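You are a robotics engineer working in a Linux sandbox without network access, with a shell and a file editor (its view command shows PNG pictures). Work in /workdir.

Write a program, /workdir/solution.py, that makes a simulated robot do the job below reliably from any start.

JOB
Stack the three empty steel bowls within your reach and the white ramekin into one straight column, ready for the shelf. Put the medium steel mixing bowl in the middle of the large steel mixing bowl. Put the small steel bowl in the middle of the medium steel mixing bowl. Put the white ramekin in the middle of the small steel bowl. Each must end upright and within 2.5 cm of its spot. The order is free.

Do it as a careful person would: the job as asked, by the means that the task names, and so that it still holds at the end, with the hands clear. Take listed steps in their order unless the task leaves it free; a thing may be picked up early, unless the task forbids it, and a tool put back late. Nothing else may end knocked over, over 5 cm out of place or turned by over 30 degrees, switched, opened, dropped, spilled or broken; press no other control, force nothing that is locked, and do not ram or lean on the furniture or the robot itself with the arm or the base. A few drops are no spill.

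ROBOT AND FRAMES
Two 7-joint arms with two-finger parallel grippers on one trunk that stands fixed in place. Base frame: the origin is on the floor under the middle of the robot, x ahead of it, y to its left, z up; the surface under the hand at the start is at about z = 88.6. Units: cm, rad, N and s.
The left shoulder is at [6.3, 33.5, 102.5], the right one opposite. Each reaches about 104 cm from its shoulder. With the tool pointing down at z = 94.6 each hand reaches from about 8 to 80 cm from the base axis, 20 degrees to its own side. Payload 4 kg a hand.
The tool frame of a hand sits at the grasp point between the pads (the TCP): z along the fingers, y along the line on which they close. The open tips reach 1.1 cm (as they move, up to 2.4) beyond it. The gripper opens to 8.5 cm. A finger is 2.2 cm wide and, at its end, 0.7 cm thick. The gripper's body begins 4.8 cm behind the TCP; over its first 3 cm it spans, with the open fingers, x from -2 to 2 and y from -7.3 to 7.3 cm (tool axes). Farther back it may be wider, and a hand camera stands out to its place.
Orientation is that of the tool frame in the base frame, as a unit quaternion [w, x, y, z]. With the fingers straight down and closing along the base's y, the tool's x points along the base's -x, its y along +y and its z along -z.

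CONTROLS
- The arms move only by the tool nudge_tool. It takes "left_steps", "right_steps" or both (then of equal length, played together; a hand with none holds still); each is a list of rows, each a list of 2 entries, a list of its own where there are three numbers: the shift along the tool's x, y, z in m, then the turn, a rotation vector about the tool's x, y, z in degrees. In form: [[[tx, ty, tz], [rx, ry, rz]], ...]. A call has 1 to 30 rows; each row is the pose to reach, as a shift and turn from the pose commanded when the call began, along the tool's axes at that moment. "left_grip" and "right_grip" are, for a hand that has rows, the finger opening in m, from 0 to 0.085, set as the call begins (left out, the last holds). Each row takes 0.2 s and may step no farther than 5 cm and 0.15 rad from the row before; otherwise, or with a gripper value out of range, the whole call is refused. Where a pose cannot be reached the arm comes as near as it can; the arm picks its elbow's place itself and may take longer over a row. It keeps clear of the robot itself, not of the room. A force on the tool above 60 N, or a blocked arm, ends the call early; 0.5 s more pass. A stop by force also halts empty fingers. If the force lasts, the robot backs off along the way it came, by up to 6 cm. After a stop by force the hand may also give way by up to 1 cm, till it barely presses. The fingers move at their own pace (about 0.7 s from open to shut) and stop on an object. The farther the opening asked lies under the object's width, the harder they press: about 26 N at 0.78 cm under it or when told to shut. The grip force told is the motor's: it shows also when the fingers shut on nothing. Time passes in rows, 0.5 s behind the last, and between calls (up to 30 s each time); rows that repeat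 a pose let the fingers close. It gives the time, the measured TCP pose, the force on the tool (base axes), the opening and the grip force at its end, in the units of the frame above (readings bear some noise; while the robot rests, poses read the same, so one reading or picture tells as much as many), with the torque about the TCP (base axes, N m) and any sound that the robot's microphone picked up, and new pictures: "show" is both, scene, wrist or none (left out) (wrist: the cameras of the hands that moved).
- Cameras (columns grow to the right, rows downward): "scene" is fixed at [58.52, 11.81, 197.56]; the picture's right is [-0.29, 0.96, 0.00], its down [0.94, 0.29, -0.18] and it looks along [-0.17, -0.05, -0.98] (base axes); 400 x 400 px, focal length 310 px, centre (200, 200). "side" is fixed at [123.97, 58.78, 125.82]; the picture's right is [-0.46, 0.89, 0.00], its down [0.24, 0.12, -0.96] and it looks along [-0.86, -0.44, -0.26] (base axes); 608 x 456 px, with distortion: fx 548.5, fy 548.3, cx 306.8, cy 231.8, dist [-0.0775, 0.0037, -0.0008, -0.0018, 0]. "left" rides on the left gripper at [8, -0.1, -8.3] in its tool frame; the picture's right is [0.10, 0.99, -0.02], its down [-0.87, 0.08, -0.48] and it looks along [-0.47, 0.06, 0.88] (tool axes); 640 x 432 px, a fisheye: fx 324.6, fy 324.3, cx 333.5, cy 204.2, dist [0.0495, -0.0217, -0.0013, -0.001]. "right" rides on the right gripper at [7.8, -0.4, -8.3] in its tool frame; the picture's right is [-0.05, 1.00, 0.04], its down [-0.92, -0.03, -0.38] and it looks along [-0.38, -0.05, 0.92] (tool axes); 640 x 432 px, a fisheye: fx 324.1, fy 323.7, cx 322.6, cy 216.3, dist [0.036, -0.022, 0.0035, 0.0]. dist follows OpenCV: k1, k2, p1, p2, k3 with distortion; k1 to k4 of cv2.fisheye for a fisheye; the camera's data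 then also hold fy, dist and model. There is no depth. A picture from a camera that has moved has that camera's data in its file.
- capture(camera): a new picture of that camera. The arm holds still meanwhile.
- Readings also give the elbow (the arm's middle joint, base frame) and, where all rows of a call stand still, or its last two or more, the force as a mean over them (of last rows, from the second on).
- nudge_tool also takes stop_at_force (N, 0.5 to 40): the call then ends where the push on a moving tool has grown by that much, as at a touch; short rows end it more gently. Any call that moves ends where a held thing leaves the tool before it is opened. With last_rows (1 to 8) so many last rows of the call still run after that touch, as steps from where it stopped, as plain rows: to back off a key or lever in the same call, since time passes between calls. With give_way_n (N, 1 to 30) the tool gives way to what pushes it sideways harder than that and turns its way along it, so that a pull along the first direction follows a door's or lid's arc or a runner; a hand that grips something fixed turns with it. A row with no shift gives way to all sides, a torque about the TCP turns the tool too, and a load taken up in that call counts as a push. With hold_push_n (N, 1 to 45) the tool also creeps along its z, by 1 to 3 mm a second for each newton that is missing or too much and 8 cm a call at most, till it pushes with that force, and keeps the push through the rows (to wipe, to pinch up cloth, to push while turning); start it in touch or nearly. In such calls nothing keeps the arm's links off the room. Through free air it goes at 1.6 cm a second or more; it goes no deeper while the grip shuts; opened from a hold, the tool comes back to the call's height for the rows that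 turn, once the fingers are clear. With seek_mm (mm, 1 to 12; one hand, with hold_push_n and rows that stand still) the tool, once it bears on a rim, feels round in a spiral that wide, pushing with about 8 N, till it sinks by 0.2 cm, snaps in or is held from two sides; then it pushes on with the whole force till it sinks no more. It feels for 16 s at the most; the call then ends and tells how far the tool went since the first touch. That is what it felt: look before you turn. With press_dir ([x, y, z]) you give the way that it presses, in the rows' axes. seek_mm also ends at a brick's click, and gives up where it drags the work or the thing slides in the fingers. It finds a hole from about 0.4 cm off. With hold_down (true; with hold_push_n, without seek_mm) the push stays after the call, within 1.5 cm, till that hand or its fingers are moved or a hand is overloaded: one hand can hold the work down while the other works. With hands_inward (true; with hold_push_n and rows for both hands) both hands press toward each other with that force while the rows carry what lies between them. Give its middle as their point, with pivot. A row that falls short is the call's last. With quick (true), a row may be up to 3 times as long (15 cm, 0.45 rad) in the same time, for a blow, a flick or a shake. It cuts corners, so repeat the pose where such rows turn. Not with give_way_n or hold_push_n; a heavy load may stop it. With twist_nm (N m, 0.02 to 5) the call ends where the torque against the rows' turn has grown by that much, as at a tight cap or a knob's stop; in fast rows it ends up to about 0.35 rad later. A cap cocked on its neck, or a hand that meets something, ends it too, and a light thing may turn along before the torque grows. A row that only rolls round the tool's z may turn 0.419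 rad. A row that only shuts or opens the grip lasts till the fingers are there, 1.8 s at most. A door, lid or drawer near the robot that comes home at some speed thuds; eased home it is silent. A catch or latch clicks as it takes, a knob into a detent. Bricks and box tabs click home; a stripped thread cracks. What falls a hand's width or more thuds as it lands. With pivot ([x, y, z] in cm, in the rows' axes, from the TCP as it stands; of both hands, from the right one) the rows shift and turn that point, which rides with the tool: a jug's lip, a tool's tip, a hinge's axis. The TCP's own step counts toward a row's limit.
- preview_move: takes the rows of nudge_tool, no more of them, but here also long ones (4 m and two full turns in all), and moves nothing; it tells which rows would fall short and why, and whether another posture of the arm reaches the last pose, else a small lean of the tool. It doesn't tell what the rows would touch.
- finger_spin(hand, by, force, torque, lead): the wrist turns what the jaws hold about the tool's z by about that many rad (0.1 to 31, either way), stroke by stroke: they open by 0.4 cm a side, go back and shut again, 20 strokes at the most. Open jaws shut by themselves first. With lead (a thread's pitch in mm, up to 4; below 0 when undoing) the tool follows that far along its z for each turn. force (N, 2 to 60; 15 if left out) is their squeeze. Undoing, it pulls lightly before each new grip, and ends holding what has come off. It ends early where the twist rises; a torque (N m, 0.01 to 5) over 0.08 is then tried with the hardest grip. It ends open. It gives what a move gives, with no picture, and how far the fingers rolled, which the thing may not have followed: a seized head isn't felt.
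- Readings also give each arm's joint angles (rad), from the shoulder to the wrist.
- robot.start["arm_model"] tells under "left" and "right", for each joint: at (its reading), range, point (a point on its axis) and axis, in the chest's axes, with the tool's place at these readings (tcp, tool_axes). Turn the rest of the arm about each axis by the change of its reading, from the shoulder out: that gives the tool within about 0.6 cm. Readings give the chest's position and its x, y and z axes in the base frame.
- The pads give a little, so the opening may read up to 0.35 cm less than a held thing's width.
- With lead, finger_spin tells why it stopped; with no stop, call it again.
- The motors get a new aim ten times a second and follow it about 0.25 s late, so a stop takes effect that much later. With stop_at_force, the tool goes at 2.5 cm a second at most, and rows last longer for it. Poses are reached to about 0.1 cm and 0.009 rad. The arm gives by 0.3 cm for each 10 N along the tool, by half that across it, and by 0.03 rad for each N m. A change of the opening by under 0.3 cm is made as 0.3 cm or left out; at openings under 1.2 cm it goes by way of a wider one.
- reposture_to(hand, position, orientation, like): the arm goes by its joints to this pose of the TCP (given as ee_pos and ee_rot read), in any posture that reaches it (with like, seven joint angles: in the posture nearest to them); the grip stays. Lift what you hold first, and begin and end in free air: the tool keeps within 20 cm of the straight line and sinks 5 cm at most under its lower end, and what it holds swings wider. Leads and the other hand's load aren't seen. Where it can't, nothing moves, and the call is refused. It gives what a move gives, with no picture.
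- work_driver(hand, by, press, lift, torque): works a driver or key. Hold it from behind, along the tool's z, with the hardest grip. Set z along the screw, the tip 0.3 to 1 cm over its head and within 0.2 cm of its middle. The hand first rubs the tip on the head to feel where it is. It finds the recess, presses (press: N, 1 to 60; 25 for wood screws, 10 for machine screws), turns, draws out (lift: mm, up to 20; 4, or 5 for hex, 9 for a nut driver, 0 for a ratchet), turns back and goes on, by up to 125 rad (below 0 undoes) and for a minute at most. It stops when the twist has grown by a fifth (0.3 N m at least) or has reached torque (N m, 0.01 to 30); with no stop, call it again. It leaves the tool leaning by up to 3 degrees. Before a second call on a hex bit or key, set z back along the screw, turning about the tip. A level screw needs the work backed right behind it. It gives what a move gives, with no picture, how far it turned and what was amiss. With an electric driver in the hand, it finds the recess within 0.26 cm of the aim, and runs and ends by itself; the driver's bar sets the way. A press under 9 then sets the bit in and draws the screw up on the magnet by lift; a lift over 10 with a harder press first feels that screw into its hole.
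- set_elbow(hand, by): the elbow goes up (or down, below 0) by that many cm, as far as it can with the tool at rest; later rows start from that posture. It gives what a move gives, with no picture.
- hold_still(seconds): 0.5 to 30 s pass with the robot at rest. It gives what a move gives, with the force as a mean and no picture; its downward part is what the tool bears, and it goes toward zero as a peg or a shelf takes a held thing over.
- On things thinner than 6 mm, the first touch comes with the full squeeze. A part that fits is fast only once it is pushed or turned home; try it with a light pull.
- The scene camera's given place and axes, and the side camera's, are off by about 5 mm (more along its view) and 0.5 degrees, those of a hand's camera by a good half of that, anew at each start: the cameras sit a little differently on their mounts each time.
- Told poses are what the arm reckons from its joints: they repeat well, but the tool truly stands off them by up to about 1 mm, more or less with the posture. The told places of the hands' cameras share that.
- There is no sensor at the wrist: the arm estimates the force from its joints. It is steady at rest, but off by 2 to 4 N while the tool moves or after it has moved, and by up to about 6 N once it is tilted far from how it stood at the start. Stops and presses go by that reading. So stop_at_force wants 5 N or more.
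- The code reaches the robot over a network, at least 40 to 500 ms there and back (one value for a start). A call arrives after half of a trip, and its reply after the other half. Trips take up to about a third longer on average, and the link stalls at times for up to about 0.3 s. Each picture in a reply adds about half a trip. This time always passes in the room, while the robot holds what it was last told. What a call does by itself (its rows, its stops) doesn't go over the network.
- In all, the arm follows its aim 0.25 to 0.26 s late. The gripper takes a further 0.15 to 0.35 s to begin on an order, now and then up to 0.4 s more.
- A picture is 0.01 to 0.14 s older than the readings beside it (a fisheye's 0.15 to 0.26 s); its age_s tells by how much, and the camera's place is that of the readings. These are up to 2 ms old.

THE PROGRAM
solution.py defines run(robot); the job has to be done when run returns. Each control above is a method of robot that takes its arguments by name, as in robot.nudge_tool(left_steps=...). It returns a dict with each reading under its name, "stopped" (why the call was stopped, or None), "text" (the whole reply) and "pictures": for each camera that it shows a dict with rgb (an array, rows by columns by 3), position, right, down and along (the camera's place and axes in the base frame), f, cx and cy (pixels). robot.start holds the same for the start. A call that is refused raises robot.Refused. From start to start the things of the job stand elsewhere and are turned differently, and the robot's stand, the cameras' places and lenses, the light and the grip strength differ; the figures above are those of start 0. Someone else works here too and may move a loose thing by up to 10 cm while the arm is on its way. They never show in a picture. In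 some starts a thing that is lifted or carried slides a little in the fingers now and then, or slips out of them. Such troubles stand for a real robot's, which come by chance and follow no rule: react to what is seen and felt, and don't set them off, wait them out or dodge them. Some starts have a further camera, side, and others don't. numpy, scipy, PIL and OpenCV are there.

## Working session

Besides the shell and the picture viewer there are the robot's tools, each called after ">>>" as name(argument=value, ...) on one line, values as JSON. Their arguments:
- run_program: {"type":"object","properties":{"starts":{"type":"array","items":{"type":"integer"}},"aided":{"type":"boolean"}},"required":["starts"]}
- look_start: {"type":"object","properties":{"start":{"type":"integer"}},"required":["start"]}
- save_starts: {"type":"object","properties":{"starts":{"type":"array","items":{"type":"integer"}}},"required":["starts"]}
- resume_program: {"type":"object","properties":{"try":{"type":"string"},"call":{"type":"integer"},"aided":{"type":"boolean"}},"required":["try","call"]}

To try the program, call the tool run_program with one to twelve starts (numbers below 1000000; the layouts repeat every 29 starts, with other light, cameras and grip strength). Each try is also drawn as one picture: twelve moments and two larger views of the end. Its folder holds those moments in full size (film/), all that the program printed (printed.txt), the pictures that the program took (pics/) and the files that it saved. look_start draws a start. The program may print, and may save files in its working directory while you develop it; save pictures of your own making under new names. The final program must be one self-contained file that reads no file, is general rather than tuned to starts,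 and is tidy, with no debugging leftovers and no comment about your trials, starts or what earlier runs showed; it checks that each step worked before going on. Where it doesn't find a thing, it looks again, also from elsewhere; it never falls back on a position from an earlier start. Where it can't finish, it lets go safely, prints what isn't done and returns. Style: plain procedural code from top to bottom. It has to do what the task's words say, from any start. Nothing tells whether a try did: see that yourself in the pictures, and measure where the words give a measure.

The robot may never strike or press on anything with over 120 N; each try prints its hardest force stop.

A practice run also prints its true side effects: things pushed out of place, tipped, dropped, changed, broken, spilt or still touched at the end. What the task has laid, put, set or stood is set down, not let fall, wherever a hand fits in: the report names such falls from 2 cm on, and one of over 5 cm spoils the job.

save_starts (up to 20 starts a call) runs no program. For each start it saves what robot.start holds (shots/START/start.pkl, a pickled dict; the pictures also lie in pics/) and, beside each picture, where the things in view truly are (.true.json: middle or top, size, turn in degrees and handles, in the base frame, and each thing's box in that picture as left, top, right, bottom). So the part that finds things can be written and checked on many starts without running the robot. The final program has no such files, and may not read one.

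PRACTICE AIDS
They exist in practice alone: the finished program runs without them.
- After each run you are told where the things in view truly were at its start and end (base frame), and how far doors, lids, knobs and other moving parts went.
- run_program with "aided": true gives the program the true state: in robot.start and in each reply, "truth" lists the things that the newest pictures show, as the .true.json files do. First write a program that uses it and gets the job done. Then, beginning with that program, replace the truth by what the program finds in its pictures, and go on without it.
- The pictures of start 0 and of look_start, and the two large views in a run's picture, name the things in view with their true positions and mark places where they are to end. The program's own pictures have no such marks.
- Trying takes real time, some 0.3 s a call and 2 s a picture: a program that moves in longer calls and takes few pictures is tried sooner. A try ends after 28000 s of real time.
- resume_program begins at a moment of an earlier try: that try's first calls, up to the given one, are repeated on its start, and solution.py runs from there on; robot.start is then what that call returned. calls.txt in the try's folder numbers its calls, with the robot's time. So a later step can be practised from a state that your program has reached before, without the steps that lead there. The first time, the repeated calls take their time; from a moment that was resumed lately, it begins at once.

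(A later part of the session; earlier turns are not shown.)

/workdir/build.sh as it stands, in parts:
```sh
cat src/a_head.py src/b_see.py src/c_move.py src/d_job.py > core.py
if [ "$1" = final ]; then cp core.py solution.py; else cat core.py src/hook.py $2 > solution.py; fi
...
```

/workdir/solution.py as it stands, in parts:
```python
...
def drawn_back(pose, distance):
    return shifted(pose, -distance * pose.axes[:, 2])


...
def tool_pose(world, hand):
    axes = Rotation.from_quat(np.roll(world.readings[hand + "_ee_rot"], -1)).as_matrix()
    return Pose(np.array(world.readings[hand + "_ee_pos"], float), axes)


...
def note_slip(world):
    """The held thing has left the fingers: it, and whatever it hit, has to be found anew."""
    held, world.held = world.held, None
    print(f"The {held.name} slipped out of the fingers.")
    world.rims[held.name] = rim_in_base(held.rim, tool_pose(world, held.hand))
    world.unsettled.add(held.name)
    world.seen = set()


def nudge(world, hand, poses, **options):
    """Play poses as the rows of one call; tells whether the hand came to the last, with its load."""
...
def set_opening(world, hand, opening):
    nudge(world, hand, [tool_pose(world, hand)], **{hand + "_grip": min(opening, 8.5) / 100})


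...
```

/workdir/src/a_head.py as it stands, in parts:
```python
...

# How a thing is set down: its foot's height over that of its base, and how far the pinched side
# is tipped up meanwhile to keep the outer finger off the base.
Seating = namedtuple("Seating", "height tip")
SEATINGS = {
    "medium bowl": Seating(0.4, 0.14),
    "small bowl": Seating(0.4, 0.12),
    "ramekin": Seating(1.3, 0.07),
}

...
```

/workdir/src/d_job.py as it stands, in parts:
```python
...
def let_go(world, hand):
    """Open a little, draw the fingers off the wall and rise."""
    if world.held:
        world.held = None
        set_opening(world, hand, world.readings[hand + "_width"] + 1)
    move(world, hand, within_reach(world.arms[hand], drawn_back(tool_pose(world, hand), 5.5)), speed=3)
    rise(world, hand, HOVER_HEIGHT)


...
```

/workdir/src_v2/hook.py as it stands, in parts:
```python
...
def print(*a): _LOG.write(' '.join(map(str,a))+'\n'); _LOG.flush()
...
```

View /workdir/reseat127b.png

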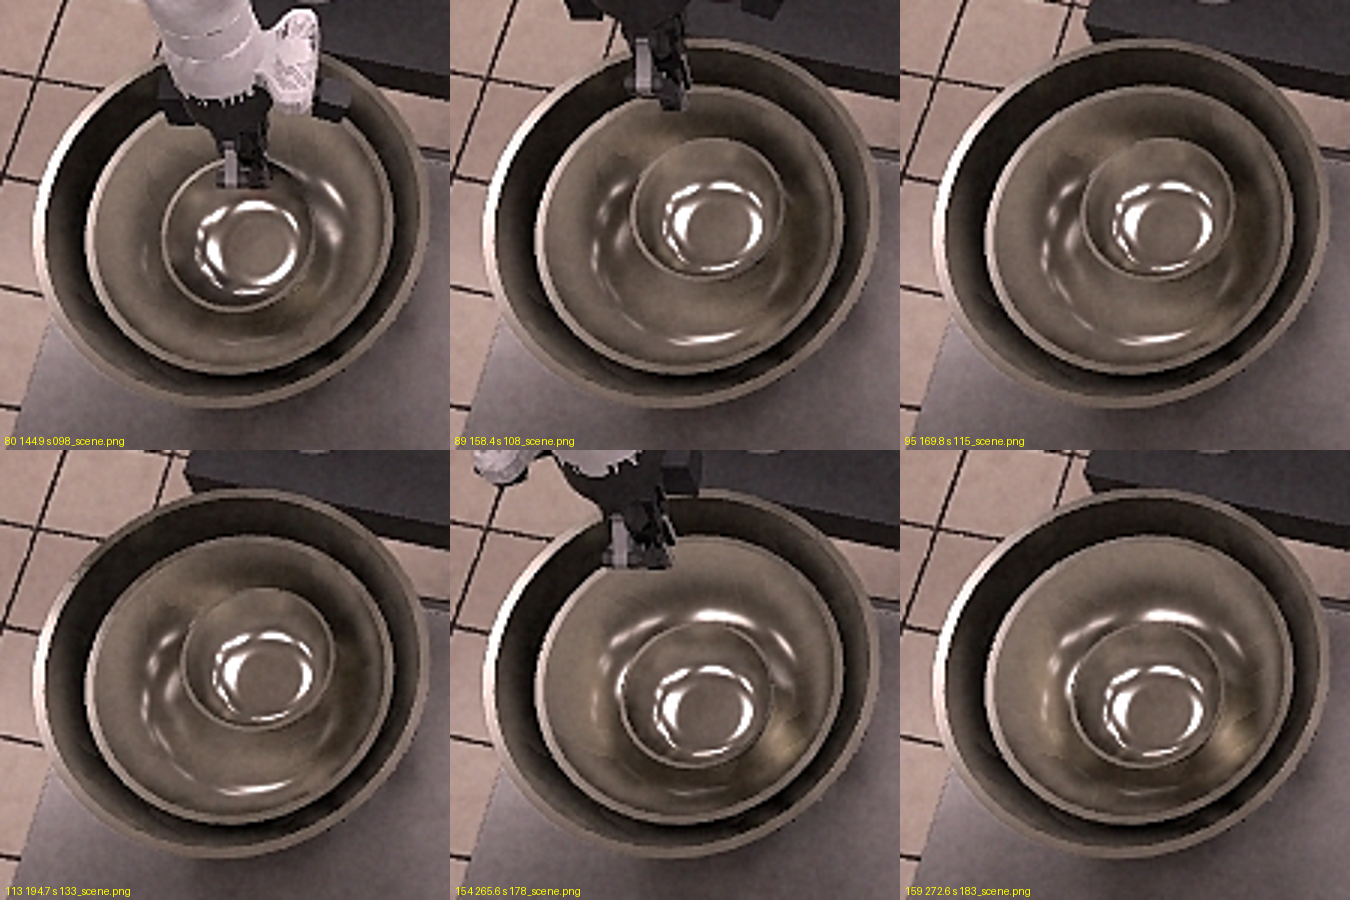

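```bash
cd /workdir && cp solution.py final_v1.py && cat > src/probe_release.py <<'E'


def run(robot):
    world = SimpleNamespace(robot=robot, readings=dict(robot.start), held=None, counter_z=90.0)
    print({k: v for k, v in robot.start.items() if k in ("stopped", "right_width", "right_force", "right_ee_pos", "left_width")})
    hand = "right" if robot.start["right_width"] < robot.start["left_width"] else "left"

    def tell(tag):
        r = robot.capture(camera=hand)
        robot.capture(camera="scene")
        t = [x for x in r["truth"] if "small" in x["name"] or "bowl s" in x["name"]]
        print(tag, world.readings[hand + "_ee_pos"], "w", world.readings[hand + "_width"], "F", world.readings[hand + "_force"],
              [{k: v for k, v in x.items() if k in ("middle", "top")} for x in t])
    tell("touch")
    set_opening(world, hand, world.readings[hand + "_width"] + 1)
    tell("open")
    p0 = tool_pose(world, hand)
    for d in np.arange(0.6, 6.1, 0.6):
        nudge(world, hand, [drawn_back(p0, d)])
        tell("back %.1f" % d)
E
cat final_v1.py src/probe_release.py > solution.py; sed -n 625,680p final_v1.py
```

```text
def reposture(world, hand, pose):
    """Go to a pose by the joints, ending with the elbow up; tells whether the hand arrived."""
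    try:
        world.readings.update(world.robot.reposture_to(
            hand=hand, position=pose.position.tolist(),
            orientation=np.roll(Rotation.from_matrix(pose.axes).as_quat(), 1).tolist(),
            like=[float(angle) for angle in posture(world.arms[hand], pose)]))
    except world.robot.Refused:
        return False
    return is_at(world, hand, pose)


def watch(world, hand, x, y):
    """Hold a hand high at x and at y to its own side, its camera on the work; tells if it is there."""
    sign, arm = HANDS[hand], world.arms[hand]
    pose = Pose(np.array([x, sign * y, world.counter_z + WATCH_HEIGHT]),
                tool_axes(sign * np.pi / 4, 0.85 * unit(-sign * np.pi / 4 - np.pi / 2)))
    if is_at(world, hand, pose, 2.0):
        return True
    rise(world, hand, HOVER_HEIGHT)
    joints = world.readings[hand + "_joint angles"]
    regular = np.abs(np.subtract(joints, posture(arm, tool_pose(world, hand)))).max() < 0.8
    if regular and abs(joints[6]) < 2.7 and move(world, hand, pose):
        return True
    rise(world, hand, WATCH_HEIGHT)
    return reposture(world, hand, pose) or move(world, hand, pose)


# ---------------------------------------------------------------- choosing grips

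def base_of(name):
    return NAMES[NAMES.index(name) - 1]


def seat_of(world, name):
    """Where the thing's rim will be once it stands in the middle of its base."""
    scale = world.rims[name].scale
    floor = foot_of(base_of(name), world.rims[base_of(name)])
    return Rim(floor + (SEATINGS[name].height + SHAPES[name].height) * scale * UP, UP, scale)


def tipped(name, rim, bearing):
    """An upright rim, rocked on the edge of its foot so that the side at the bearing is up."""
    rock = turn(SEATINGS[name].tip * unit(bearing - np.pi / 2))
    edge = foot_of(name, rim) - SHAPES[name].foot * unit(bearing)
    return Rim(edge + rock @ (rim.centre - edge), rock @ UP, rim.scale)


def pinch_pose(rim, grip):
    """The tool astride the wall at the grip's bearing, with the camera to the grip's side."""
    tilted, tangent = turn(swing(rim.axis)), unit(grip.bearing + np.pi / 2)
    axes = tilted @ tool_axes(grip.bearing + grip.side * np.pi / 2, grip.pinch.lean * tangent)
    edge = rim.centre + grip.pinch.radius * rim.scale * tilted @ unit(grip.bearing)
    return drawn_back(Pose(edge, axes @ turn([0, grip.pinch.pitch, 0])), -grip.pinch.depth)
```

>>> resume_program(try="019_start127", call=85, aided=true)

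```text
start 127: the program ran to its end; ended at 168 s after 35 calls; force stops 0; side effects: none; picture: runs/020_start127/film.png
truly, at the start (base frame, cm): steel mixing bowl middle [66.1, 9.3, 94.0], turned 172.0 degrees; line bowl top [46.8, -24.7, 90.0], turned -176.0 degrees; small steel bowl middle [41.9, 17.2, 92.4], turned 118.0 degrees; bowl m top [66.1, 9.3, 90.0], turned 172.0 degrees; ramekin middle [38.2, 2.3, 91.7], turned -11.0 degrees; bowl s top [41.9, 17.2, 90.0], turned 118.0 degrees; red tumbler middle [45.3, 38.9, 96.3], turned 154.0 degrees; large steel mixing bowl middle [46.8, -24.7, 95.4], turned -176.0 degrees; white vinegar bottle middle [35.3, 61.0, 101.4], turned -168.0 degrees
truly, at the end (base frame, cm): steel mixing bowl middle [46.9, -24.4, 94.4], turned 141.0 degrees; line bowl top [46.9, -24.6, 90.0], turned -176.0 degrees; small steel bowl middle [46.0, -24.4, 93.2], turned 80.0 degrees; bowl m top [47.0, -24.4, 90.4], turned 141.0 degrees; ramekin middle [38.2, 2.3, 91.7], turned -11.0 degrees; bowl s top [46.0, -24.4, 90.8], turned 80.0 degrees; large steel mixing bowl middle [46.9, -24.6, 95.4], turned -176.0 degrees; white vinegar bottle middle [35.3, 61.0, 101.4], turned -168.0 degrees; red tumbler middle [45.3, 38.9, 96.3], turned 154.0 degrees; garlic powder jar middle [78.5, -32.5, 99.0], turned -100.0 degrees
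{'stopped': "stopped in row 11 (right hand): the force on the tool changed by as much as was asked; the commanded pose now lies on the row's line, as far along as the tool got", 'left_width': 8.52, 'right_ee_pos': [41.4, -24.49, 96.63], 'right_force': [-2.2, 2.2, 3.3], 'right_width': 0.4}
touch [41.4, -24.49, 96.63] w 0.4 F [-2.2, 2.2, 3.3] [{}, {'top': [47.0, -24.2, 91.1]}]
open [41.34, -24.51, 96.54] w 1.4 F [-2.4, 2.2, 0.1] [{}, {'top': [47.0, -24.1, 90.8]}]
back 0.6 [41.25, -24.52, 97.21] w 1.4 F [-0.5, 2.8, -1.8] [{}, {'top': [47.0, -24.2, 90.8]}]
back 1.2 [41.13, -24.58, 97.68] w 1.4 F [-0.7, 2.9, -0.2] [{}, {'top': [46.6, -24.3, 91.0]}]
back 1.8 [40.96, -24.45, 98.26] w 1.4 F [-0.3, 2.9, -1.2] [{}, {'top': [46.2, -24.4, 91.2]}]
back 2.4 [40.91, -24.44, 98.94] w 1.4 F [-1.2, 1.9, -0.1] [{}, {'top': [46.1, -24.4, 91.2]}]
back 3.0 [40.83, -24.52, 99.49] w 1.4 F [-0.5, 2.2, 0.2] [{}, {'top': [46.0, -24.4, 90.8]}]
back 3.6 [40.72, -24.51, 100.12] w 1.4 F [0.7, 2.3, 0.0] [{}, {'top': [46.0, -24.4, 90.8]}]
back 4.2 [40.58, -24.43, 100.58] w 1.4 F [-1.6, 2.8, 0.2] [{}, {'top': [46.0, -24.4, 90.8]}]
back 4.8 [40.39, -24.48, 101.27] w 1.4 F [-1.1, 2.1, 0.9] [{}, {'top': [46.0, -24.4, 90.8]}]
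back 5.4 [40.42, -24.51, 101.9] w 1.4 F [-0.1, 2.9, -1.0] [{}, {'top': [46.0, -24.4, 90.8]}]
back 6.0 [40.25, -24.4, 102.43] w 1.4 F [0.0, 1.7, -0.4] [{}, {'top': [46.0, -24.4, 90.8]}]
```

```bash
cd /workdir && sed -i 's/_width"\] + 1)/_width"] + 2)/' src/probe_release.py && cat final_v1.py src/probe_release.py > solution.py; grep -n "nudge_tool" runs/018_start25/calls.txt | sed -n 18,45p
```

```text
42:42 78.4 s nudge_tool
43:43 80.0 s nudge_tool
48:48 89.0 s nudge_tool
53:53 94.1 s nudge_tool
54:54 100.8 s nudge_tool
55:55 101.7 s nudge_tool
60:60 112.3 s nudge_tool
65:65 117.0 s nudge_tool
66:66 119.2 s nudge_tool
67:67 120.9 s nudge_tool
68:68 123.9 s nudge_tool
73:73 131.9 s nudge_tool
78:78 136.7 s nudge_tool
79:79 139.0 s nudge_tool
80:80 142.7 s nudge_tool
85:85 147.5 s nudge_tool
86:86 150.5 s nudge_tool
87:87 151.7 s nudge_tool
88:88 154.3 s nudge_tool
89:89 156.1 s nudge_tool
94:94 161.1 s nudge_tool
95:95 166.3 s nudge_tool
100:100 172.0 s nudge_tool
101:101 174.0 s nudge_tool
106:106 179.5 s nudge_tool
107:107 181.4 s nudge_tool
112:112 187.7 s nudge_tool
113:113 190.1 s nudge_tool
```

>>> resume_program(try="019_start127", call=85, aided=true)

```text
start 127: the program ran to its end; ended at 168 s after 35 calls; force stops 0; side effects: none; picture: runs/021_start127/film.png
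truly, at the start (base frame, cm): steel mixing bowl middle [66.1, 9.3, 94.0], turned 172.0 degrees; line bowl top [46.8, -24.7, 90.0], turned -176.0 degrees; small steel bowl middle [41.9, 17.2, 92.4], turned 118.0 degrees; bowl m top [66.1, 9.3, 90.0], turned 172.0 degrees; ramekin middle [38.2, 2.3, 91.7], turned -11.0 degrees; bowl s top [41.9, 17.2, 90.0], turned 118.0 degrees; red tumbler middle [45.3, 38.9, 96.3], turned 154.0 degrees; large steel mixing bowl middle [46.8, -24.7, 95.4], turned -176.0 degrees; white vinegar bottle middle [35.3, 61.0, 101.4], turned -168.0 degrees
truly, at the end (base frame, cm): steel mixing bowl middle [46.9, -24.4, 94.4], turned 141.0 degrees; line bowl top [46.9, -24.6, 90.0], turned -176.0 degrees; small steel bowl middle [46.9, -24.2, 93.2], turned 81.0 degrees; bowl m top [47.0, -24.4, 90.4], turned 141.0 degrees; ramekin middle [38.2, 2.3, 91.7], turned -11.0 degrees; bowl s top [46.9, -24.2, 90.8], turned 81.0 degrees; large steel mixing bowl middle [46.9, -24.6, 95.4], turned -176.0 degrees; white vinegar bottle middle [35.3, 61.0, 101.4], turned -168.0 degrees; red tumbler middle [45.3, 38.9, 96.3], turned 154.0 degrees; garlic powder jar middle [78.5, -32.5, 99.0], turned -100.0 degrees
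{'stopped': "stopped in row 11 (right hand): the force on the tool changed by as much as was asked; the commanded pose now lies on the row's line, as far along as the tool got", 'left_width': 8.52, 'right_ee_pos': [41.4, -24.49, 96.63], 'right_force': [-2.2, 2.2, 3.3], 'right_width': 0.4}
touch [41.4, -24.49, 96.63] w 0.4 F [-2.2, 2.2, 3.3] [{}, {'top': [47.0, -24.2, 91.1]}]
open [41.34, -24.51, 96.55] w 2.41 F [-1.8, 1.9, 0.7] [{}, {'top': [46.9, -24.2, 90.8]}]
back 0.6 [41.25, -24.53, 97.22] w 2.41 F [0.2, 3.0, -0.3] [{}, {'top': [46.9, -24.2, 90.8]}]
back 1.2 [41.1, -24.49, 97.63] w 2.41 F [-0.8, 2.0, 0.0] [{}, {'top': [46.9, -24.2, 90.8]}]
back 1.8 [41.04, -24.53, 98.33] w 2.41 F [-0.3, 2.5, -0.9] [{}, {'top': [46.9, -24.2, 90.8]}]
back 2.4 [40.92, -24.41, 98.9] w 2.41 F [-0.2, 1.1, -1.4] [{}, {'top': [46.9, -24.2, 90.8]}]
back 3.0 [40.8, -24.56, 99.54] w 2.41 F [0.2, 2.5, -0.6] [{}, {'top': [46.9, -24.2, 90.8]}]
back 3.6 [40.64, -24.47, 100.07] w 2.41 F [0.7, 2.0, -0.5] [{}, {'top': [46.9, -24.2, 90.8]}]
back 4.2 [40.63, -24.46, 100.72] w 2.41 F [-0.7, 2.0, -1.1] [{}, {'top': [46.9, -24.2, 90.8]}]
back 4.8 [40.39, -24.53, 101.23] w 2.41 F [-0.3, 1.8, 0.2] [{}, {'top': [46.9, -24.2, 90.8]}]
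back 5.4 [40.4, -24.5, 101.93] w 2.41 F [0.4, 2.1, -0.5] [{}, {'top': [46.9, -24.2, 90.8]}]
back 6.0 [40.27, -24.37, 102.39] w 2.41 F [0.0, 2.6, -1.5] [{}, {'top': [46.9, -24.2, 90.8]}]
```

```bash
cd /workdir && python3 - <<'E'
def rep(f,a,b):
    s=open(f).read(); assert s.count(a)==1,(f,a); open(f,'w').write(s.replace(a,b))
rep('src/a_head.py','''# How a thing is set down: its foot's height over that of its base, and how far the pinched side
# is tipped up meanwhile to keep the outer finger off the base.
Seating = namedtuple("Seating", "height tip")
SEATINGS = {
    "medium bowl": Seating(0.4, 0.14),
    "small bowl": Seating(0.4, 0.12),
    "ramekin": Seating(1.3, 0.07),
}''','''# How a thing is set down: its foot's height over that of its base, how far the pinched side is
# tipped up meanwhile to keep the outer finger off the base, and how far the fingers then open.
Seating = namedtuple("Seating", "height tip release")
SEATINGS = {
    "medium bowl": Seating(0.4, 0.14, 1.0),
    "small bowl": Seating(0.4, 0.12, 2.2),
    "ramekin": Seating(1.3, 0.07, 1.0),
}''')
rep('src/d_job.py','''        world.held = None
        set_opening(world, hand, world.readings[hand + "_width"] + 1)''','''        held, world.held = world.held, None
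        set_opening(world, hand, world.readings[hand + "_width"] + SEATINGS[held.name].release)''')
E
sh build.sh final && diff final_v1.py solution.py; md5sum solution.py
```

```text
41,43c41,43
< # How a thing is set down: its foot's height over that of its base, and how far the pinched side
< # is tipped up meanwhile to keep the outer finger off the base.
< Seating = namedtuple("Seating", "height tip")
---
> # How a thing is set down: its foot's height over that of its base, how far the pinched side is
> # tipped up meanwhile to keep the outer finger off the base, and how far the fingers then open.
> Seating = namedtuple("Seating", "height tip release")
45,47c45,47
<     "medium bowl": Seating(0.4, 0.14),
<     "small bowl": Seating(0.4, 0.12),
<     "ramekin": Seating(1.3, 0.07),
---
>     "medium bowl": Seating(0.4, 0.14, 1.0),
>     "small bowl": Seating(0.4, 0.12, 2.2),
>     "ramekin": Seating(1.3, 0.07, 1.0),
905,906c905,906
<         world.held = None
<         set_opening(world, hand, world.readings[hand + "_width"] + 1)
---
>         held, world.held = world.held, None
>         set_opening(world, hand, world.readings[hand + "_width"] + SEATINGS[held.name].release)
3de6456c045de5e00422df283e2fb8d5  solution.py
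```

>>> run_program(starts=[25,127])

```text
start 25: the program ran to its end; ended at 270 s after 164 calls; force stops 0; side effects: none; picture: runs/022_start25/film.png
truly, at the start (base frame, cm): steel mixing bowl middle [67.2, 2.3, 92.9], turned 1.0 degrees; line bowl top [52.9, -33.2, 88.9], turned -103.0 degrees; small steel bowl middle [37.8, 14.7, 91.3], turned 69.0 degrees; bowl m top [67.2, 2.3, 88.9], turned 1.0 degrees; ramekin middle [38.3, -3.3, 90.6], turned 175.0 degrees; bowl s top [37.8, 14.7, 88.9], turned 69.0 degrees; red tumbler middle [42.9, 27.7, 95.3], turned -179.0 degrees; large steel mixing bowl middle [52.9, -33.2, 94.3], turned -103.0 degrees
truly, at the end (base frame, cm): steel mixing bowl middle [52.5, -33.4, 93.3], turned -26.0 degrees; line bowl top [52.6, -33.4, 88.9], turned -103.0 degrees; small steel bowl middle [52.4, -33.3, 92.1], turned 22.0 degrees; bowl m top [52.5, -33.4, 89.3], turned -26.0 degrees; ramekin middle [52.3, -33.3, 92.8], turned -179.0 degrees; bowl s top [52.4, -33.3, 89.7], turned 22.0 degrees; white vinegar bottle middle [40.2, 58.1, 100.5], turned -175.0 degrees; red tumbler middle [42.9, 27.7, 95.3], turned -179.0 degrees; large steel mixing bowl middle [52.6, -33.4, 94.3], turned -103.0 degrees
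Done: the bowls and the ramekin stand in one column.

start 127: the program ran to its end; ended at 285 s after 166 calls; force stops 0; side effects: none; picture: runs/022_start127/film.png
truly, at the start (base frame, cm): steel mixing bowl middle [66.1, 9.3, 94.0], turned 172.0 degrees; line bowl top [46.8, -24.7, 90.0], turned -176.0 degrees; small steel bowl middle [41.9, 17.2, 92.4], turned 118.0 degrees; bowl m top [66.1, 9.3, 90.0], turned 172.0 degrees; ramekin middle [38.2, 2.3, 91.7], turned -11.0 degrees; bowl s top [41.9, 17.2, 90.0], turned 118.0 degrees; red tumbler middle [45.3, 38.9, 96.3], turned 154.0 degrees; large steel mixing bowl middle [46.8, -24.7, 95.4], turned -176.0 degrees; white vinegar bottle middle [35.3, 61.0, 101.4], turned -168.0 degrees
truly, at the end (base frame, cm): steel mixing bowl middle [46.8, -24.8, 94.4], turned 142.0 degrees; line bowl top [46.8, -24.9, 90.0], turned -176.0 degrees; small steel bowl middle [47.2, -24.8, 93.2], turned 80.0 degrees; bowl m top [46.8, -24.8, 90.4], turned 142.0 degrees; ramekin middle [47.2, -24.9, 93.8], turned -46.0 degrees; bowl s top [47.2, -24.8, 90.8], turned 80.0 degrees; red tumbler middle [45.3, 38.9, 96.3], turned 154.0 degrees; white vinegar bottle middle [35.3, 61.0, 101.4], turned -168.0 degrees; large steel mixing bowl middle [46.8, -24.9, 95.4], turned -176.0 degrees
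Done: the bowls and the ramekin stand in one column.
```

```bash
cd /workdir && cat > seq.py <<'E'
import sys,re
for r in sys.argv[1:]:
    s=''.join({'capture':'c','nudge_tool':'n'}.get(l.split()[-1],'R') for l in open(r+'/calls.txt'))
    s=s.replace('cccc','|'); s=re.sub('n+',lambda m:str(len(m.group())),s)
    print(r.split('/')[-1].ljust(14),s)
E
python3 seq.py runs/022_* runs/019_* runs/018_*
```

```text
022_start127   1R2|1|1|2|1|2|1|4|1|3|5|3|2|1|4|1|3|5|2|1|1|4|1|3|5|1|
022_start25    4|1|1|4|1|3|5|1|3|1|4|1|3|5|2|1|1|2|1|1|1|4|1|3|5|1|
019_start116   1R2|R1|1|4|1|3|5|2|2|1|4|2|3|5|2|2|1|7R|2|1|4|1|3|5|2|
019_start117   4|1|1|4|1|3|5|1|1|1|4|1|3|5|1|1|1|4|1|3|5|1|
019_start118   1R2|R1|1|4|1|3|5|2|R1|1|4|1|3|5|2R|1|1|4|1|3|5|1R|
019_start119   1R2|1|1|4|1|3|5|1|1|1|4|2|3|5|1|2|1|4|1|3|5|1|
019_start120   4|1|1|4|1|3|5|1|R2|1|4|1|3|5|2R|1|1|4|1|3|5|1R|
019_start121   3R|1|1|4|1|3|5|1|2|1|4|1|3|5|2R|1|1|4|1|3|5|1|
019_start122   1R2|2|1|4|1|3|5|2|2|1|4|1|3|5|2R|1|1|4|1|3|5|1R|
019_start123   1R2|R1|1|4|1|3|5|2|2|1|4|1|3|5|2|R1|1|4|1|3|5|2R|
019_start124   4|1|1|4|1|3|5|1|3|1|2|3|2|1|4|1|3|5|2|1|1|4|1|3|5|1|
019_start125   3R|1|1|4|1|3|5|1|R1|1|4|1|3|5|2R|1|1|4|1|3|5|1R|
019_start126   R2|R1|1|4|1|3|5|2|2|1|4|1|3|5|2|2|1|4|1|3|5|1R|
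019_start127   1R2|1|1|4|1|3|5|1|2|1|4|1|3|5|2|2|2|2|2|1|4|2|3|5|1|1|1|4|1|3|5|1|
018_start20    1R2|R1|1|4|1|3|5|1|1|1|4|1|3|5|1|1|1|4|1|3|5|1|
018_start21    1R2|2|1|4|1|3|5|1RR|2|1|4|1|3|5|1R1|3|1|4|1|3|5|2R|
018_start22    1R2|1|1|4|1|3|5|1|2|1|4|1|3|5|2|1|1|4|1|3|5|1|
018_start23    4|R1|1|4|1|3|5|2|2|1|4|1|3|5|2|1|1|4|1|3|5|1R|
018_start24    4|1|1|2|1|1|1|4|1|3|5|1|3|1|4|1|3|5|R1|1|1|4|1|3|5|1|
018_start25    4|1|1|4|1|3|5|1|3|1|4|1|3|5|2|2|2|2|2|1|4|2|3|5|1|1|1|4|1|3|5|1|
018_start26    1R2|2|1|4|1|3|5|2|3|1|4|1|3|5|2|1|1|4|1|3|5|1R|
018_start27    3R|2|1|4|1|3|5|2|R2|1|4|1|3|5|2R|1|1|4|1|3|5|1R|
018_start28    1R1R|1|1|7R|1|1|4|1|3|5|1|3|1|4|1|3|5|2|1|1|4|1|3|5|1|
```

View /workdir/runs/022_start127/film.png

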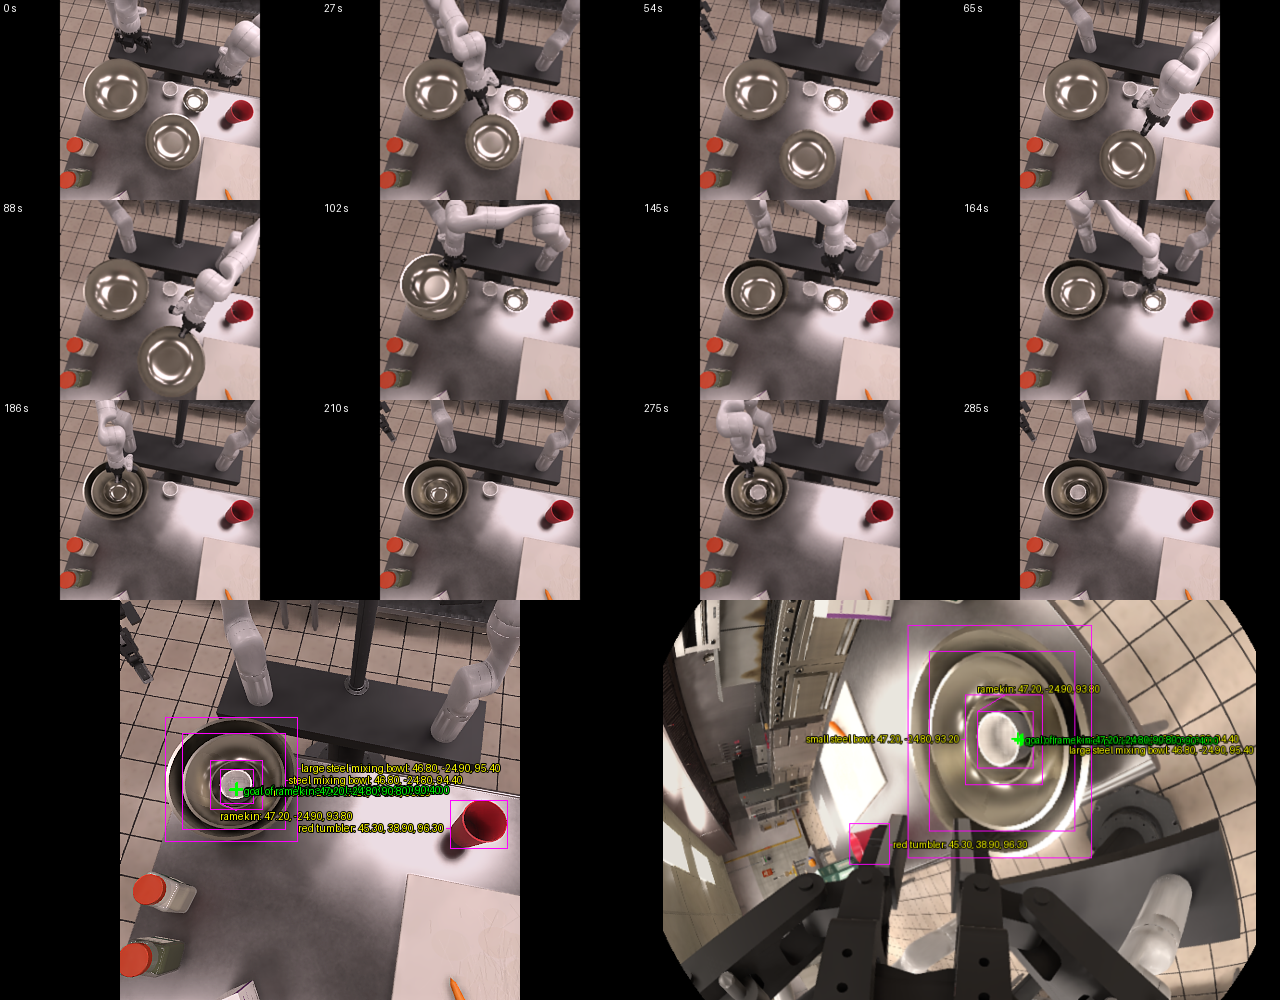

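>>> run_program(starts=[128,129,130,131,132,133,134,135,136,137,138,139])

```text
start 128: the program ran to its end; ended at 288 s after 144 calls; force stops 0; side effects: none; picture: runs/023_start128/film.png
truly, at the start (base frame, cm): steel mixing bowl middle [60.1, 8.2, 92.7], turned 165.0 degrees; line bowl top [45.5, -25.7, 88.6], turned -65.0 degrees; small steel bowl middle [34.5, 17.9, 91.0], turned -20.0 degrees; bowl m top [60.1, 8.2, 88.6], turned 165.0 degrees; ramekin middle [32.6, 1.8, 90.4], turned 125.0 degrees; bowl s top [34.5, 17.9, 88.6], turned -20.0 degrees; large steel mixing bowl middle [45.5, -25.7, 94.0], turned -65.0 degrees; red tumbler middle [35.2, 32.8, 95.0], turned 171.0 degrees; garlic powder jar middle [77.2, -29.7, 98.4], turned -143.0 degrees
truly, at the end (base frame, cm): steel mixing bowl middle [45.6, -25.7, 93.1], turned 136.0 degrees; line bowl top [45.5, -25.7, 88.6], turned -65.0 degrees; small steel bowl middle [45.7, -25.6, 91.8], turned -56.0 degrees; bowl m top [45.6, -25.7, 89.0], turned 136.0 degrees; ramekin middle [45.6, -25.7, 92.5], turned 89.0 degrees; bowl s top [45.7, -25.6, 89.4], turned -56.0 degrees; red tumbler middle [35.2, 32.8, 95.0], turned 171.0 degrees; white vinegar bottle middle [32.0, 62.9, 101.7], turned 175.0 degrees; large steel mixing bowl middle [45.5, -25.7, 94.0], turned -65.0 degrees
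Done: the bowls and the ramekin stand in one column.

start 129: the program ran to its end; ended at 302 s after 166 calls; force stops 0; side effects: none; picture: runs/023_start129/film.png
truly, at the start (base frame, cm): steel mixing bowl middle [74.5, 4.2, 93.0], turned 177.0 degrees; line bowl top [46.5, -28.7, 89.0], turned -88.0 degrees; small steel bowl middle [44.9, 19.0, 91.4], turned -68.0 degrees; bowl m top [74.5, 4.2, 89.0], turned 177.0 degrees; ramekin middle [48.1, -1.2, 90.7], turned 95.0 degrees; bowl s top [44.9, 19.0, 89.0], turned -68.0 degrees; red tumbler middle [40.9, 40.8, 95.4], turned -168.0 degrees; large steel mixing bowl middle [46.5, -28.7, 94.4], turned -88.0 degrees
truly, at the end (base frame, cm): steel mixing bowl middle [46.6, -28.8, 93.4], turned 146.0 degrees; line bowl top [46.6, -29.0, 89.0], turned -88.0 degrees; small steel bowl middle [46.6, -28.8, 92.2], turned -108.0 degrees; bowl m top [46.6, -28.8, 89.4], turned 146.0 degrees; ramekin middle [46.6, -28.6, 92.8], turned 60.0 degrees; bowl s top [46.6, -28.8, 89.8], turned -108.0 degrees; red tumbler middle [40.9, 40.8, 95.4], turned -168.0 degrees; white vinegar bottle middle [51.1, 59.8, 101.5], turned -132.0 degrees; large steel mixing bowl middle [46.6, -29.0, 94.4], turned -88.0 degrees
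Done: the bowls and the ramekin stand in one column.

start 130: the program ran to its end; ended at 291 s after 166 calls; force stops 0; side effects: none; picture: runs/023_start130/film.png
truly, at the start (base frame, cm): steel mixing bowl middle [71.3, 9.5, 94.2], turned 12.0 degrees; line bowl top [56.7, -25.2, 90.1], turned -167.0 degrees; small steel bowl middle [44.0, 22.7, 92.5], turned 75.0 degrees; bowl m top [71.3, 9.5, 90.1], turned 12.0 degrees; ramekin middle [41.0, 0.7, 91.9], turned 117.0 degrees; bowl s top [44.0, 22.7, 90.1], turned 75.0 degrees; red tumbler middle [37.8, 37.9, 96.5], turned 159.0 degrees; large steel mixing bowl middle [56.7, -25.2, 95.5], turned -167.0 degrees
truly, at the end (base frame, cm): steel mixing bowl middle [56.8, -25.2, 94.6], turned 25.0 degrees; line bowl top [56.9, -25.3, 90.1], turned -167.0 degrees; small steel bowl middle [57.0, -25.1, 93.3], turned 31.0 degrees; bowl m top [56.8, -25.2, 90.6], turned 25.0 degrees; ramekin middle [56.9, -25.0, 94.0], turned 95.0 degrees; bowl s top [57.0, -25.1, 91.0], turned 31.0 degrees; red tumbler middle [37.8, 37.9, 96.5], turned 159.0 degrees; white vinegar bottle middle [32.1, 67.4, 101.8], turned -171.0 degrees; large steel mixing bowl middle [56.9, -25.3, 95.5], turned -167.0 degrees
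Done: the bowls and the ramekin stand in one column.

start 131: the program ran to its end; ended at 293 s after 179 calls; force stops 0; side effects: none; picture: runs/023_start131/film.png
truly, at the start (base frame, cm): steel mixing bowl middle [65.1, 13.9, 94.3], turned -180.0 degrees; line bowl top [42.5, -27.5, 90.2], turned 101.0 degrees; small steel bowl middle [43.8, 24.6, 92.6], turned 6.0 degrees; bowl m top [65.1, 13.9, 90.2], turned -180.0 degrees; ramekin middle [34.3, 10.8, 92.0], turned 92.0 degrees; bowl s top [43.8, 24.6, 90.2], turned 6.0 degrees; large steel mixing bowl middle [42.5, -27.5, 95.6], turned 101.0 degrees; red tumbler middle [46.6, 43.5, 96.6], turned -146.0 degrees; white vinegar bottle middle [40.9, 63.1, 102.3], turned 136.0 degrees
truly, at the end (base frame, cm): steel mixing bowl middle [42.6, -27.2, 94.7], turned 149.0 degrees; line bowl top [42.4, -27.4, 90.2], turned 101.0 degrees; small steel bowl middle [43.0, -27.2, 93.5], turned -78.0 degrees; bowl m top [42.6, -27.2, 90.7], turned 149.0 degrees; ramekin middle [43.0, -26.9, 94.1], turned 39.0 degrees; bowl s top [43.0, -27.2, 91.1], turned -78.0 degrees; red tumbler middle [46.6, 43.5, 96.6], turned -146.0 degrees; white vinegar bottle middle [40.9, 63.1, 102.3], turned 136.0 degrees; large steel mixing bowl middle [42.4, -27.4, 95.6], turned 101.0 degrees; garlic powder jar middle [69.7, -35.5, 98.9], turned -118.0 degrees
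Done: the bowls and the ramekin stand in one column.

start 132: the program ran to its end; ended at 256 s after 141 calls; force stops 0; side effects: none; picture: runs/023_start132/film.png
truly, at the start (base frame, cm): steel mixing bowl middle [67.0, 16.9, 92.4], turned 102.0 degrees; line bowl top [54.4, -13.3, 88.4], turned 165.0 degrees; small steel bowl middle [38.9, 35.8, 90.8], turned 87.0 degrees; bowl m top [67.0, 16.9, 88.4], turned 102.0 degrees; ramekin middle [45.9, 17.6, 90.1], turned 74.0 degrees; bowl s top [38.9, 35.8, 88.4], turned 87.0 degrees; large steel mixing bowl middle [54.4, -13.3, 93.8], turned 165.0 degrees; red tumbler middle [40.0, 50.9, 94.8], turned -179.0 degrees; white vinegar bottle middle [39.5, 65.9, 101.1], turned 147.0 degrees
truly, at the end (base frame, cm): steel mixing bowl middle [54.5, -13.4, 92.8], turned 84.0 degrees; line bowl top [54.5, -13.6, 88.4], turned 165.0 degrees; small steel bowl middle [55.0, -13.9, 91.6], turned -21.0 degrees; bowl m top [54.5, -13.4, 88.8], turned 84.0 degrees; ramekin middle [54.9, -13.8, 92.2], turned 46.0 degrees; bowl s top [55.0, -13.9, 89.2], turned -21.0 degrees; red tumbler middle [40.0, 50.9, 94.8], turned -179.0 degrees; white vinegar bottle middle [39.5, 65.9, 101.1], turned 147.0 degrees
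Done: the bowls and the ramekin stand in one column.

start 133: the program ran to its end; ended at 237 s after 149 calls; force stops 0; side effects: none; picture: runs/023_start133/film.png
truly, at the start (base frame, cm): steel mixing bowl middle [59.5, 25.2, 92.4], turned -158.0 degrees; line bowl top [47.9, -17.1, 88.4], turned -172.0 degrees; small steel bowl middle [33.7, 29.9, 90.8], turned 14.0 degrees; bowl m top [59.5, 25.2, 88.4], turned -158.0 degrees; ramekin middle [31.3, 14.5, 90.1], turned 111.0 degrees; bowl s top [33.7, 29.9, 88.4], turned 14.0 degrees; red tumbler middle [36.3, 51.6, 94.8], turned 161.0 degrees; large steel mixing bowl middle [47.9, -17.1, 93.8], turned -172.0 degrees; white vinegar bottle middle [35.1, 67.7, 99.8], turned -177.0 degrees; garlic powder jar middle [72.1, -24.3, 97.6], turned -93.0 degrees
truly, at the end (base frame, cm): steel mixing bowl middle [48.1, -16.5, 92.9], turned -176.0 degrees; line bowl top [47.9, -16.8, 88.4], turned -172.0 degrees; small steel bowl middle [48.4, -16.4, 91.6], turned -4.0 degrees; bowl m top [48.1, -16.5, 88.8], turned -176.0 degrees; ramekin middle [48.3, -16.5, 92.3], turned 51.0 degrees; bowl s top [48.4, -16.4, 89.2], turned -4.0 degrees; red tumbler middle [36.3, 51.6, 94.8], turned 161.0 degrees; white vinegar bottle middle [35.1, 67.7, 99.8], turned -177.0 degrees; large steel mixing bowl middle [47.9, -16.8, 93.8], turned -172.0 degrees
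Done: the bowls and the ramekin stand in one column.

start 134: the program ran to its end; ended at 248 s after 160 calls; force stops 0; side effects: none; picture: runs/023_start134/film.png
truly, at the start (base frame, cm): steel mixing bowl middle [67.7, 20.6, 93.7], turned 167.0 degrees; line bowl top [56.2, -12.4, 89.7], turned -106.0 degrees; small steel bowl middle [39.6, 32.2, 92.0], turned -66.0 degrees; bowl m top [67.7, 20.6, 89.7], turned 167.0 degrees; ramekin middle [45.7, 16.0, 91.4], turned -113.0 degrees; bowl s top [39.6, 32.2, 89.7], turned -66.0 degrees; large steel mixing bowl middle [56.2, -12.4, 95.1], turned -106.0 degrees; red tumbler middle [46.9, 50.7, 96.0], turned -122.0 degrees
truly, at the end (base frame, cm): steel mixing bowl middle [56.2, -12.4, 94.1], turned 143.0 degrees; line bowl top [56.3, -12.5, 89.7], turned -107.0 degrees; small steel bowl middle [56.3, -12.5, 92.8], turned -155.0 degrees; bowl m top [56.2, -12.4, 90.1], turned 143.0 degrees; ramekin middle [56.3, -12.5, 93.5], turned -132.0 degrees; bowl s top [56.3, -12.5, 90.5], turned -155.0 degrees; red tumbler middle [46.9, 50.7, 96.0], turned -122.0 degrees; white vinegar bottle middle [47.1, 69.0, 101.3], turned -178.0 degrees
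Done: the bowls and the ramekin stand in one column.

start 135: the program ran to its end; ended at 299 s after 142 calls; force stops 0; side effects: none; picture: runs/023_start135/film.png
truly, at the start (base frame, cm): steel mixing bowl middle [65.4, 1.8, 93.9], turned 12.0 degrees; line bowl top [41.6, -31.2, 89.8], turned 90.0 degrees; small steel bowl middle [39.5, 10.9, 92.2], turned 172.0 degrees; bowl m top [65.4, 1.8, 89.8], turned 12.0 degrees; ramekin middle [40.9, -6.8, 91.5], turned -163.0 degrees; bowl s top [39.5, 10.9, 89.8], turned 172.0 degrees; large steel mixing bowl middle [41.6, -31.2, 95.2], turned 90.0 degrees; red tumbler middle [36.2, 39.5, 96.2], turned -134.0 degrees; garlic powder jar middle [73.4, -35.2, 98.5], turned -77.0 degrees
truly, at the end (base frame, cm): steel mixing bowl middle [41.7, -31.0, 94.3], turned -17.0 degrees; line bowl top [41.8, -31.1, 89.8], turned 90.0 degrees; small steel bowl middle [42.1, -30.6, 93.0], turned 118.0 degrees; bowl m top [41.7, -30.9, 90.2], turned -17.0 degrees; ramekin middle [42.1, -30.5, 93.7], turned -146.0 degrees; bowl s top [42.1, -30.6, 90.6], turned 118.0 degrees; red tumbler middle [36.2, 39.5, 96.2], turned -134.0 degrees; white vinegar bottle middle [37.1, 61.3, 102.6], turned -138.0 degrees; large steel mixing bowl middle [41.8, -31.1, 95.2], turned 90.0 degrees
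Done: the bowls and the ramekin stand in one column.

start 136: the program ran to its end; ended at 302 s after 162 calls; force stops 0; side effects: none; picture: runs/023_start136/film.png
truly, at the start (base frame, cm): steel mixing bowl middle [72.4, 28.4, 94.3], turned 89.0 degrees; line bowl top [48.1, -14.0, 90.3], turned -55.0 degrees; small steel bowl middle [37.9, 38.6, 92.7], turned 165.0 degrees; bowl m top [72.4, 28.4, 90.3], turned 89.0 degrees; ramekin middle [35.7, 25.1, 92.0], turned 166.0 degrees; bowl s top [37.9, 38.6, 90.3], turned 165.0 degrees; red tumbler middle [29.6, 50.3, 96.6], turned -156.0 degrees; large steel mixing bowl middle [48.1, -14.0, 95.7], turned -55.0 degrees; white vinegar bottle middle [31.4, 64.5, 102.0], turned -164.0 degrees
truly, at the end (base frame, cm): steel mixing bowl middle [48.2, -14.2, 94.7], turned 45.0 degrees; line bowl top [48.3, -14.2, 90.3], turned -55.0 degrees; small steel bowl middle [48.1, -14.2, 93.5], turned 64.0 degrees; bowl m top [48.2, -14.2, 90.7], turned 45.0 degrees; ramekin middle [48.0, -14.1, 94.1], turned 130.0 degrees; bowl s top [48.1, -14.2, 91.1], turned 64.0 degrees; red tumbler middle [29.6, 50.3, 96.6], turned -156.0 degrees; white vinegar bottle middle [31.4, 64.5, 102.0], turned -164.0 degrees; large steel mixing bowl middle [48.3, -14.2, 95.7], turned -55.0 degrees
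Done: the bowls and the ramekin stand in one column.

start 137: the program ran to its end; ended at 257 s after 148 calls; force stops 0; side effects: none; picture: runs/023_start137/film.png
truly, at the start (base frame, cm): steel mixing bowl middle [67.9, 19.6, 93.1], turned 175.0 degrees; line bowl top [54.0, -18.9, 89.0], turned 136.0 degrees; small steel bowl middle [42.8, 32.3, 91.4], turned -102.0 degrees; bowl m top [67.9, 19.6, 89.0], turned 175.0 degrees; ramekin middle [43.4, 16.2, 90.8], turned 143.0 degrees; bowl s top [42.8, 32.3, 89.0], turned -102.0 degrees; large steel mixing bowl middle [54.0, -18.9, 94.4], turned 136.0 degrees; red tumbler middle [41.3, 49.2, 95.4], turned 171.0 degrees
truly, at the end (base frame, cm): steel mixing bowl middle [53.8, -18.7, 93.5], turned 148.0 degrees; line bowl top [53.9, -18.9, 89.0], turned 135.0 degrees; small steel bowl middle [53.9, -18.6, 92.2], turned 157.0 degrees; bowl m top [53.8, -18.7, 89.5], turned 148.0 degrees; ramekin middle [53.9, -18.5, 92.9], turned 106.0 degrees; bowl s top [53.9, -18.6, 89.9], turned 157.0 degrees; red tumbler middle [41.3, 49.2, 95.4], turned 171.0 degrees; white vinegar bottle middle [35.7, 63.0, 100.3], turned -130.0 degrees; large steel mixing bowl middle [53.9, -18.9, 94.4], turned 135.0 degrees
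Done: the bowls and the ramekin stand in one column.

start 138: the program ran to its end; ended at 254 s after 142 calls; force stops 0; side effects: none; picture: runs/023_start138/film.png
truly, at the start (base frame, cm): steel mixing bowl middle [72.4, 11.9, 93.9], turned -108.0 degrees; line bowl top [53.7, -24.4, 89.9], turned 89.0 degrees; small steel bowl middle [46.1, 23.9, 92.3], turned -34.0 degrees; bowl m top [72.4, 11.9, 89.9], turned -108.0 degrees; ramekin middle [38.2, 6.5, 91.6], turned -132.0 degrees; bowl s top [46.1, 23.9, 89.9], turned -34.0 degrees; red tumbler middle [42.7, 39.4, 96.3], turned 153.0 degrees; large steel mixing bowl middle [53.7, -24.4, 95.3], turned 89.0 degrees; white vinegar bottle middle [45.5, 59.6, 102.0], turned -144.0 degrees
truly, at the end (base frame, cm): steel mixing bowl middle [53.7, -24.5, 94.3], turned -132.0 degrees; line bowl top [53.8, -24.4, 89.9], turned 89.0 degrees; small steel bowl middle [53.6, -24.4, 93.1], turned -78.0 degrees; bowl m top [53.7, -24.5, 90.3], turned -132.0 degrees; ramekin middle [53.4, -24.2, 93.7], turned -179.0 degrees; bowl s top [53.6, -24.4, 90.7], turned -78.0 degrees; red tumbler middle [42.7, 39.4, 96.3], turned 153.0 degrees; white vinegar bottle middle [45.5, 59.6, 102.0], turned -144.0 degrees; large steel mixing bowl middle [53.8, -24.4, 95.3], turned 89.0 degrees
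Done: the bowls and the ramekin stand in one column.

start 139: the program ran to its end; ended at 296 s after 168 calls; force stops 0; side effects: none; picture: runs/023_start139/film.png
truly, at the start (base frame, cm): steel mixing bowl middle [75.9, 21.8, 94.2], turned 17.0 degrees; line bowl top [49.7, -17.6, 90.2], turned 113.0 degrees; small steel bowl middle [45.0, 27.3, 92.6], turned 179.0 degrees; bowl m top [75.9, 21.8, 90.2], turned 17.0 degrees; ramekin middle [39.8, 9.6, 91.9], turned -31.0 degrees; bowl s top [45.0, 27.3, 90.2], turned 179.0 degrees; large steel mixing bowl middle [49.7, -17.6, 95.6], turned 113.0 degrees; red tumbler middle [36.5, 52.8, 96.6], turned 142.0 degrees
truly, at the end (base frame, cm): steel mixing bowl middle [49.8, -17.4, 94.6], turned -30.0 degrees; line bowl top [49.8, -17.7, 90.2], turned 112.0 degrees; small steel bowl middle [49.8, -17.1, 93.4], turned 108.0 degrees; bowl m top [49.7, -17.4, 90.6], turned -30.0 degrees; ramekin middle [49.9, -17.2, 94.1], turned -70.0 degrees; bowl s top [49.8, -17.1, 91.0], turned 108.0 degrees; red tumbler middle [36.5, 52.8, 96.6], turned 142.0 degrees; white vinegar bottle middle [29.4, 64.7, 102.8], turned -136.0 degrees; large steel mixing bowl middle [49.8, -17.7, 95.6], turned 112.0 degrees
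Done: the bowls and the ramekin stand in one column.
```

```bash
cd /workdir && python3 seq.py runs/023_*
```

```text
023_start128   4|1|1|4|1|3|5|1|2|1|4|1|3|5|R1R|1|1|4|1|3|5|1R|
023_start129   4|1|1|2|1|2|1|4|1|3|5|2|R1|1|4|1|3|5|2|1|1|4|1|3|5|1R|
023_start130   4|1|1|2|1|1|1|4|1|3|5|1|3|1|4|1|3|5|2R|1|1|4|1|3|5|1R|
023_start131   1R2|1|1|4|1|3|5|1|R1|1|4|1|3|5|1R1|2|1|4|6|1R|1|1|4|1|3|5|1R|
023_start132   1R2|1|1|4|1|3|5|1|1|1|4|1|3|5|1|R1|1|4|1|3|5|1|
023_start133   1R2|R1|1|4|1|3|5|2|2|1|4|1|3|5|2R|3|1|4|1|3|5|2R|
023_start134   R2|1|1|2|1|1|1|4|1|3|5|1|1|1|4|1|3|5|1|1|1|4|1|3|5|1|
023_start135   4|1|1|4|1|3|5|1|1|1|4|1|3|5|1R|1|1|4|1|3|5|1R|
023_start136   1R2|R1|1|2|1|1|1|4|1|3|5|1|1|1|4|1|3|5|1|1|1|4|1|3|5|1|
023_start137   4|2|1|4|1|3|5|1R|2|1|4|1|3|5|2|R2|1|4|1|3|5|2R|
023_start138   1R2|1|1|4|1|3|5|1|2|1|4|1|3|5|2|1|1|4|1|3|5|1|
023_start139   1R2|R1|1|2|2|2|1|4|1|3|5|2|2|1|4|1|3|5|2|1|1|4|1|3|5|1R|
```

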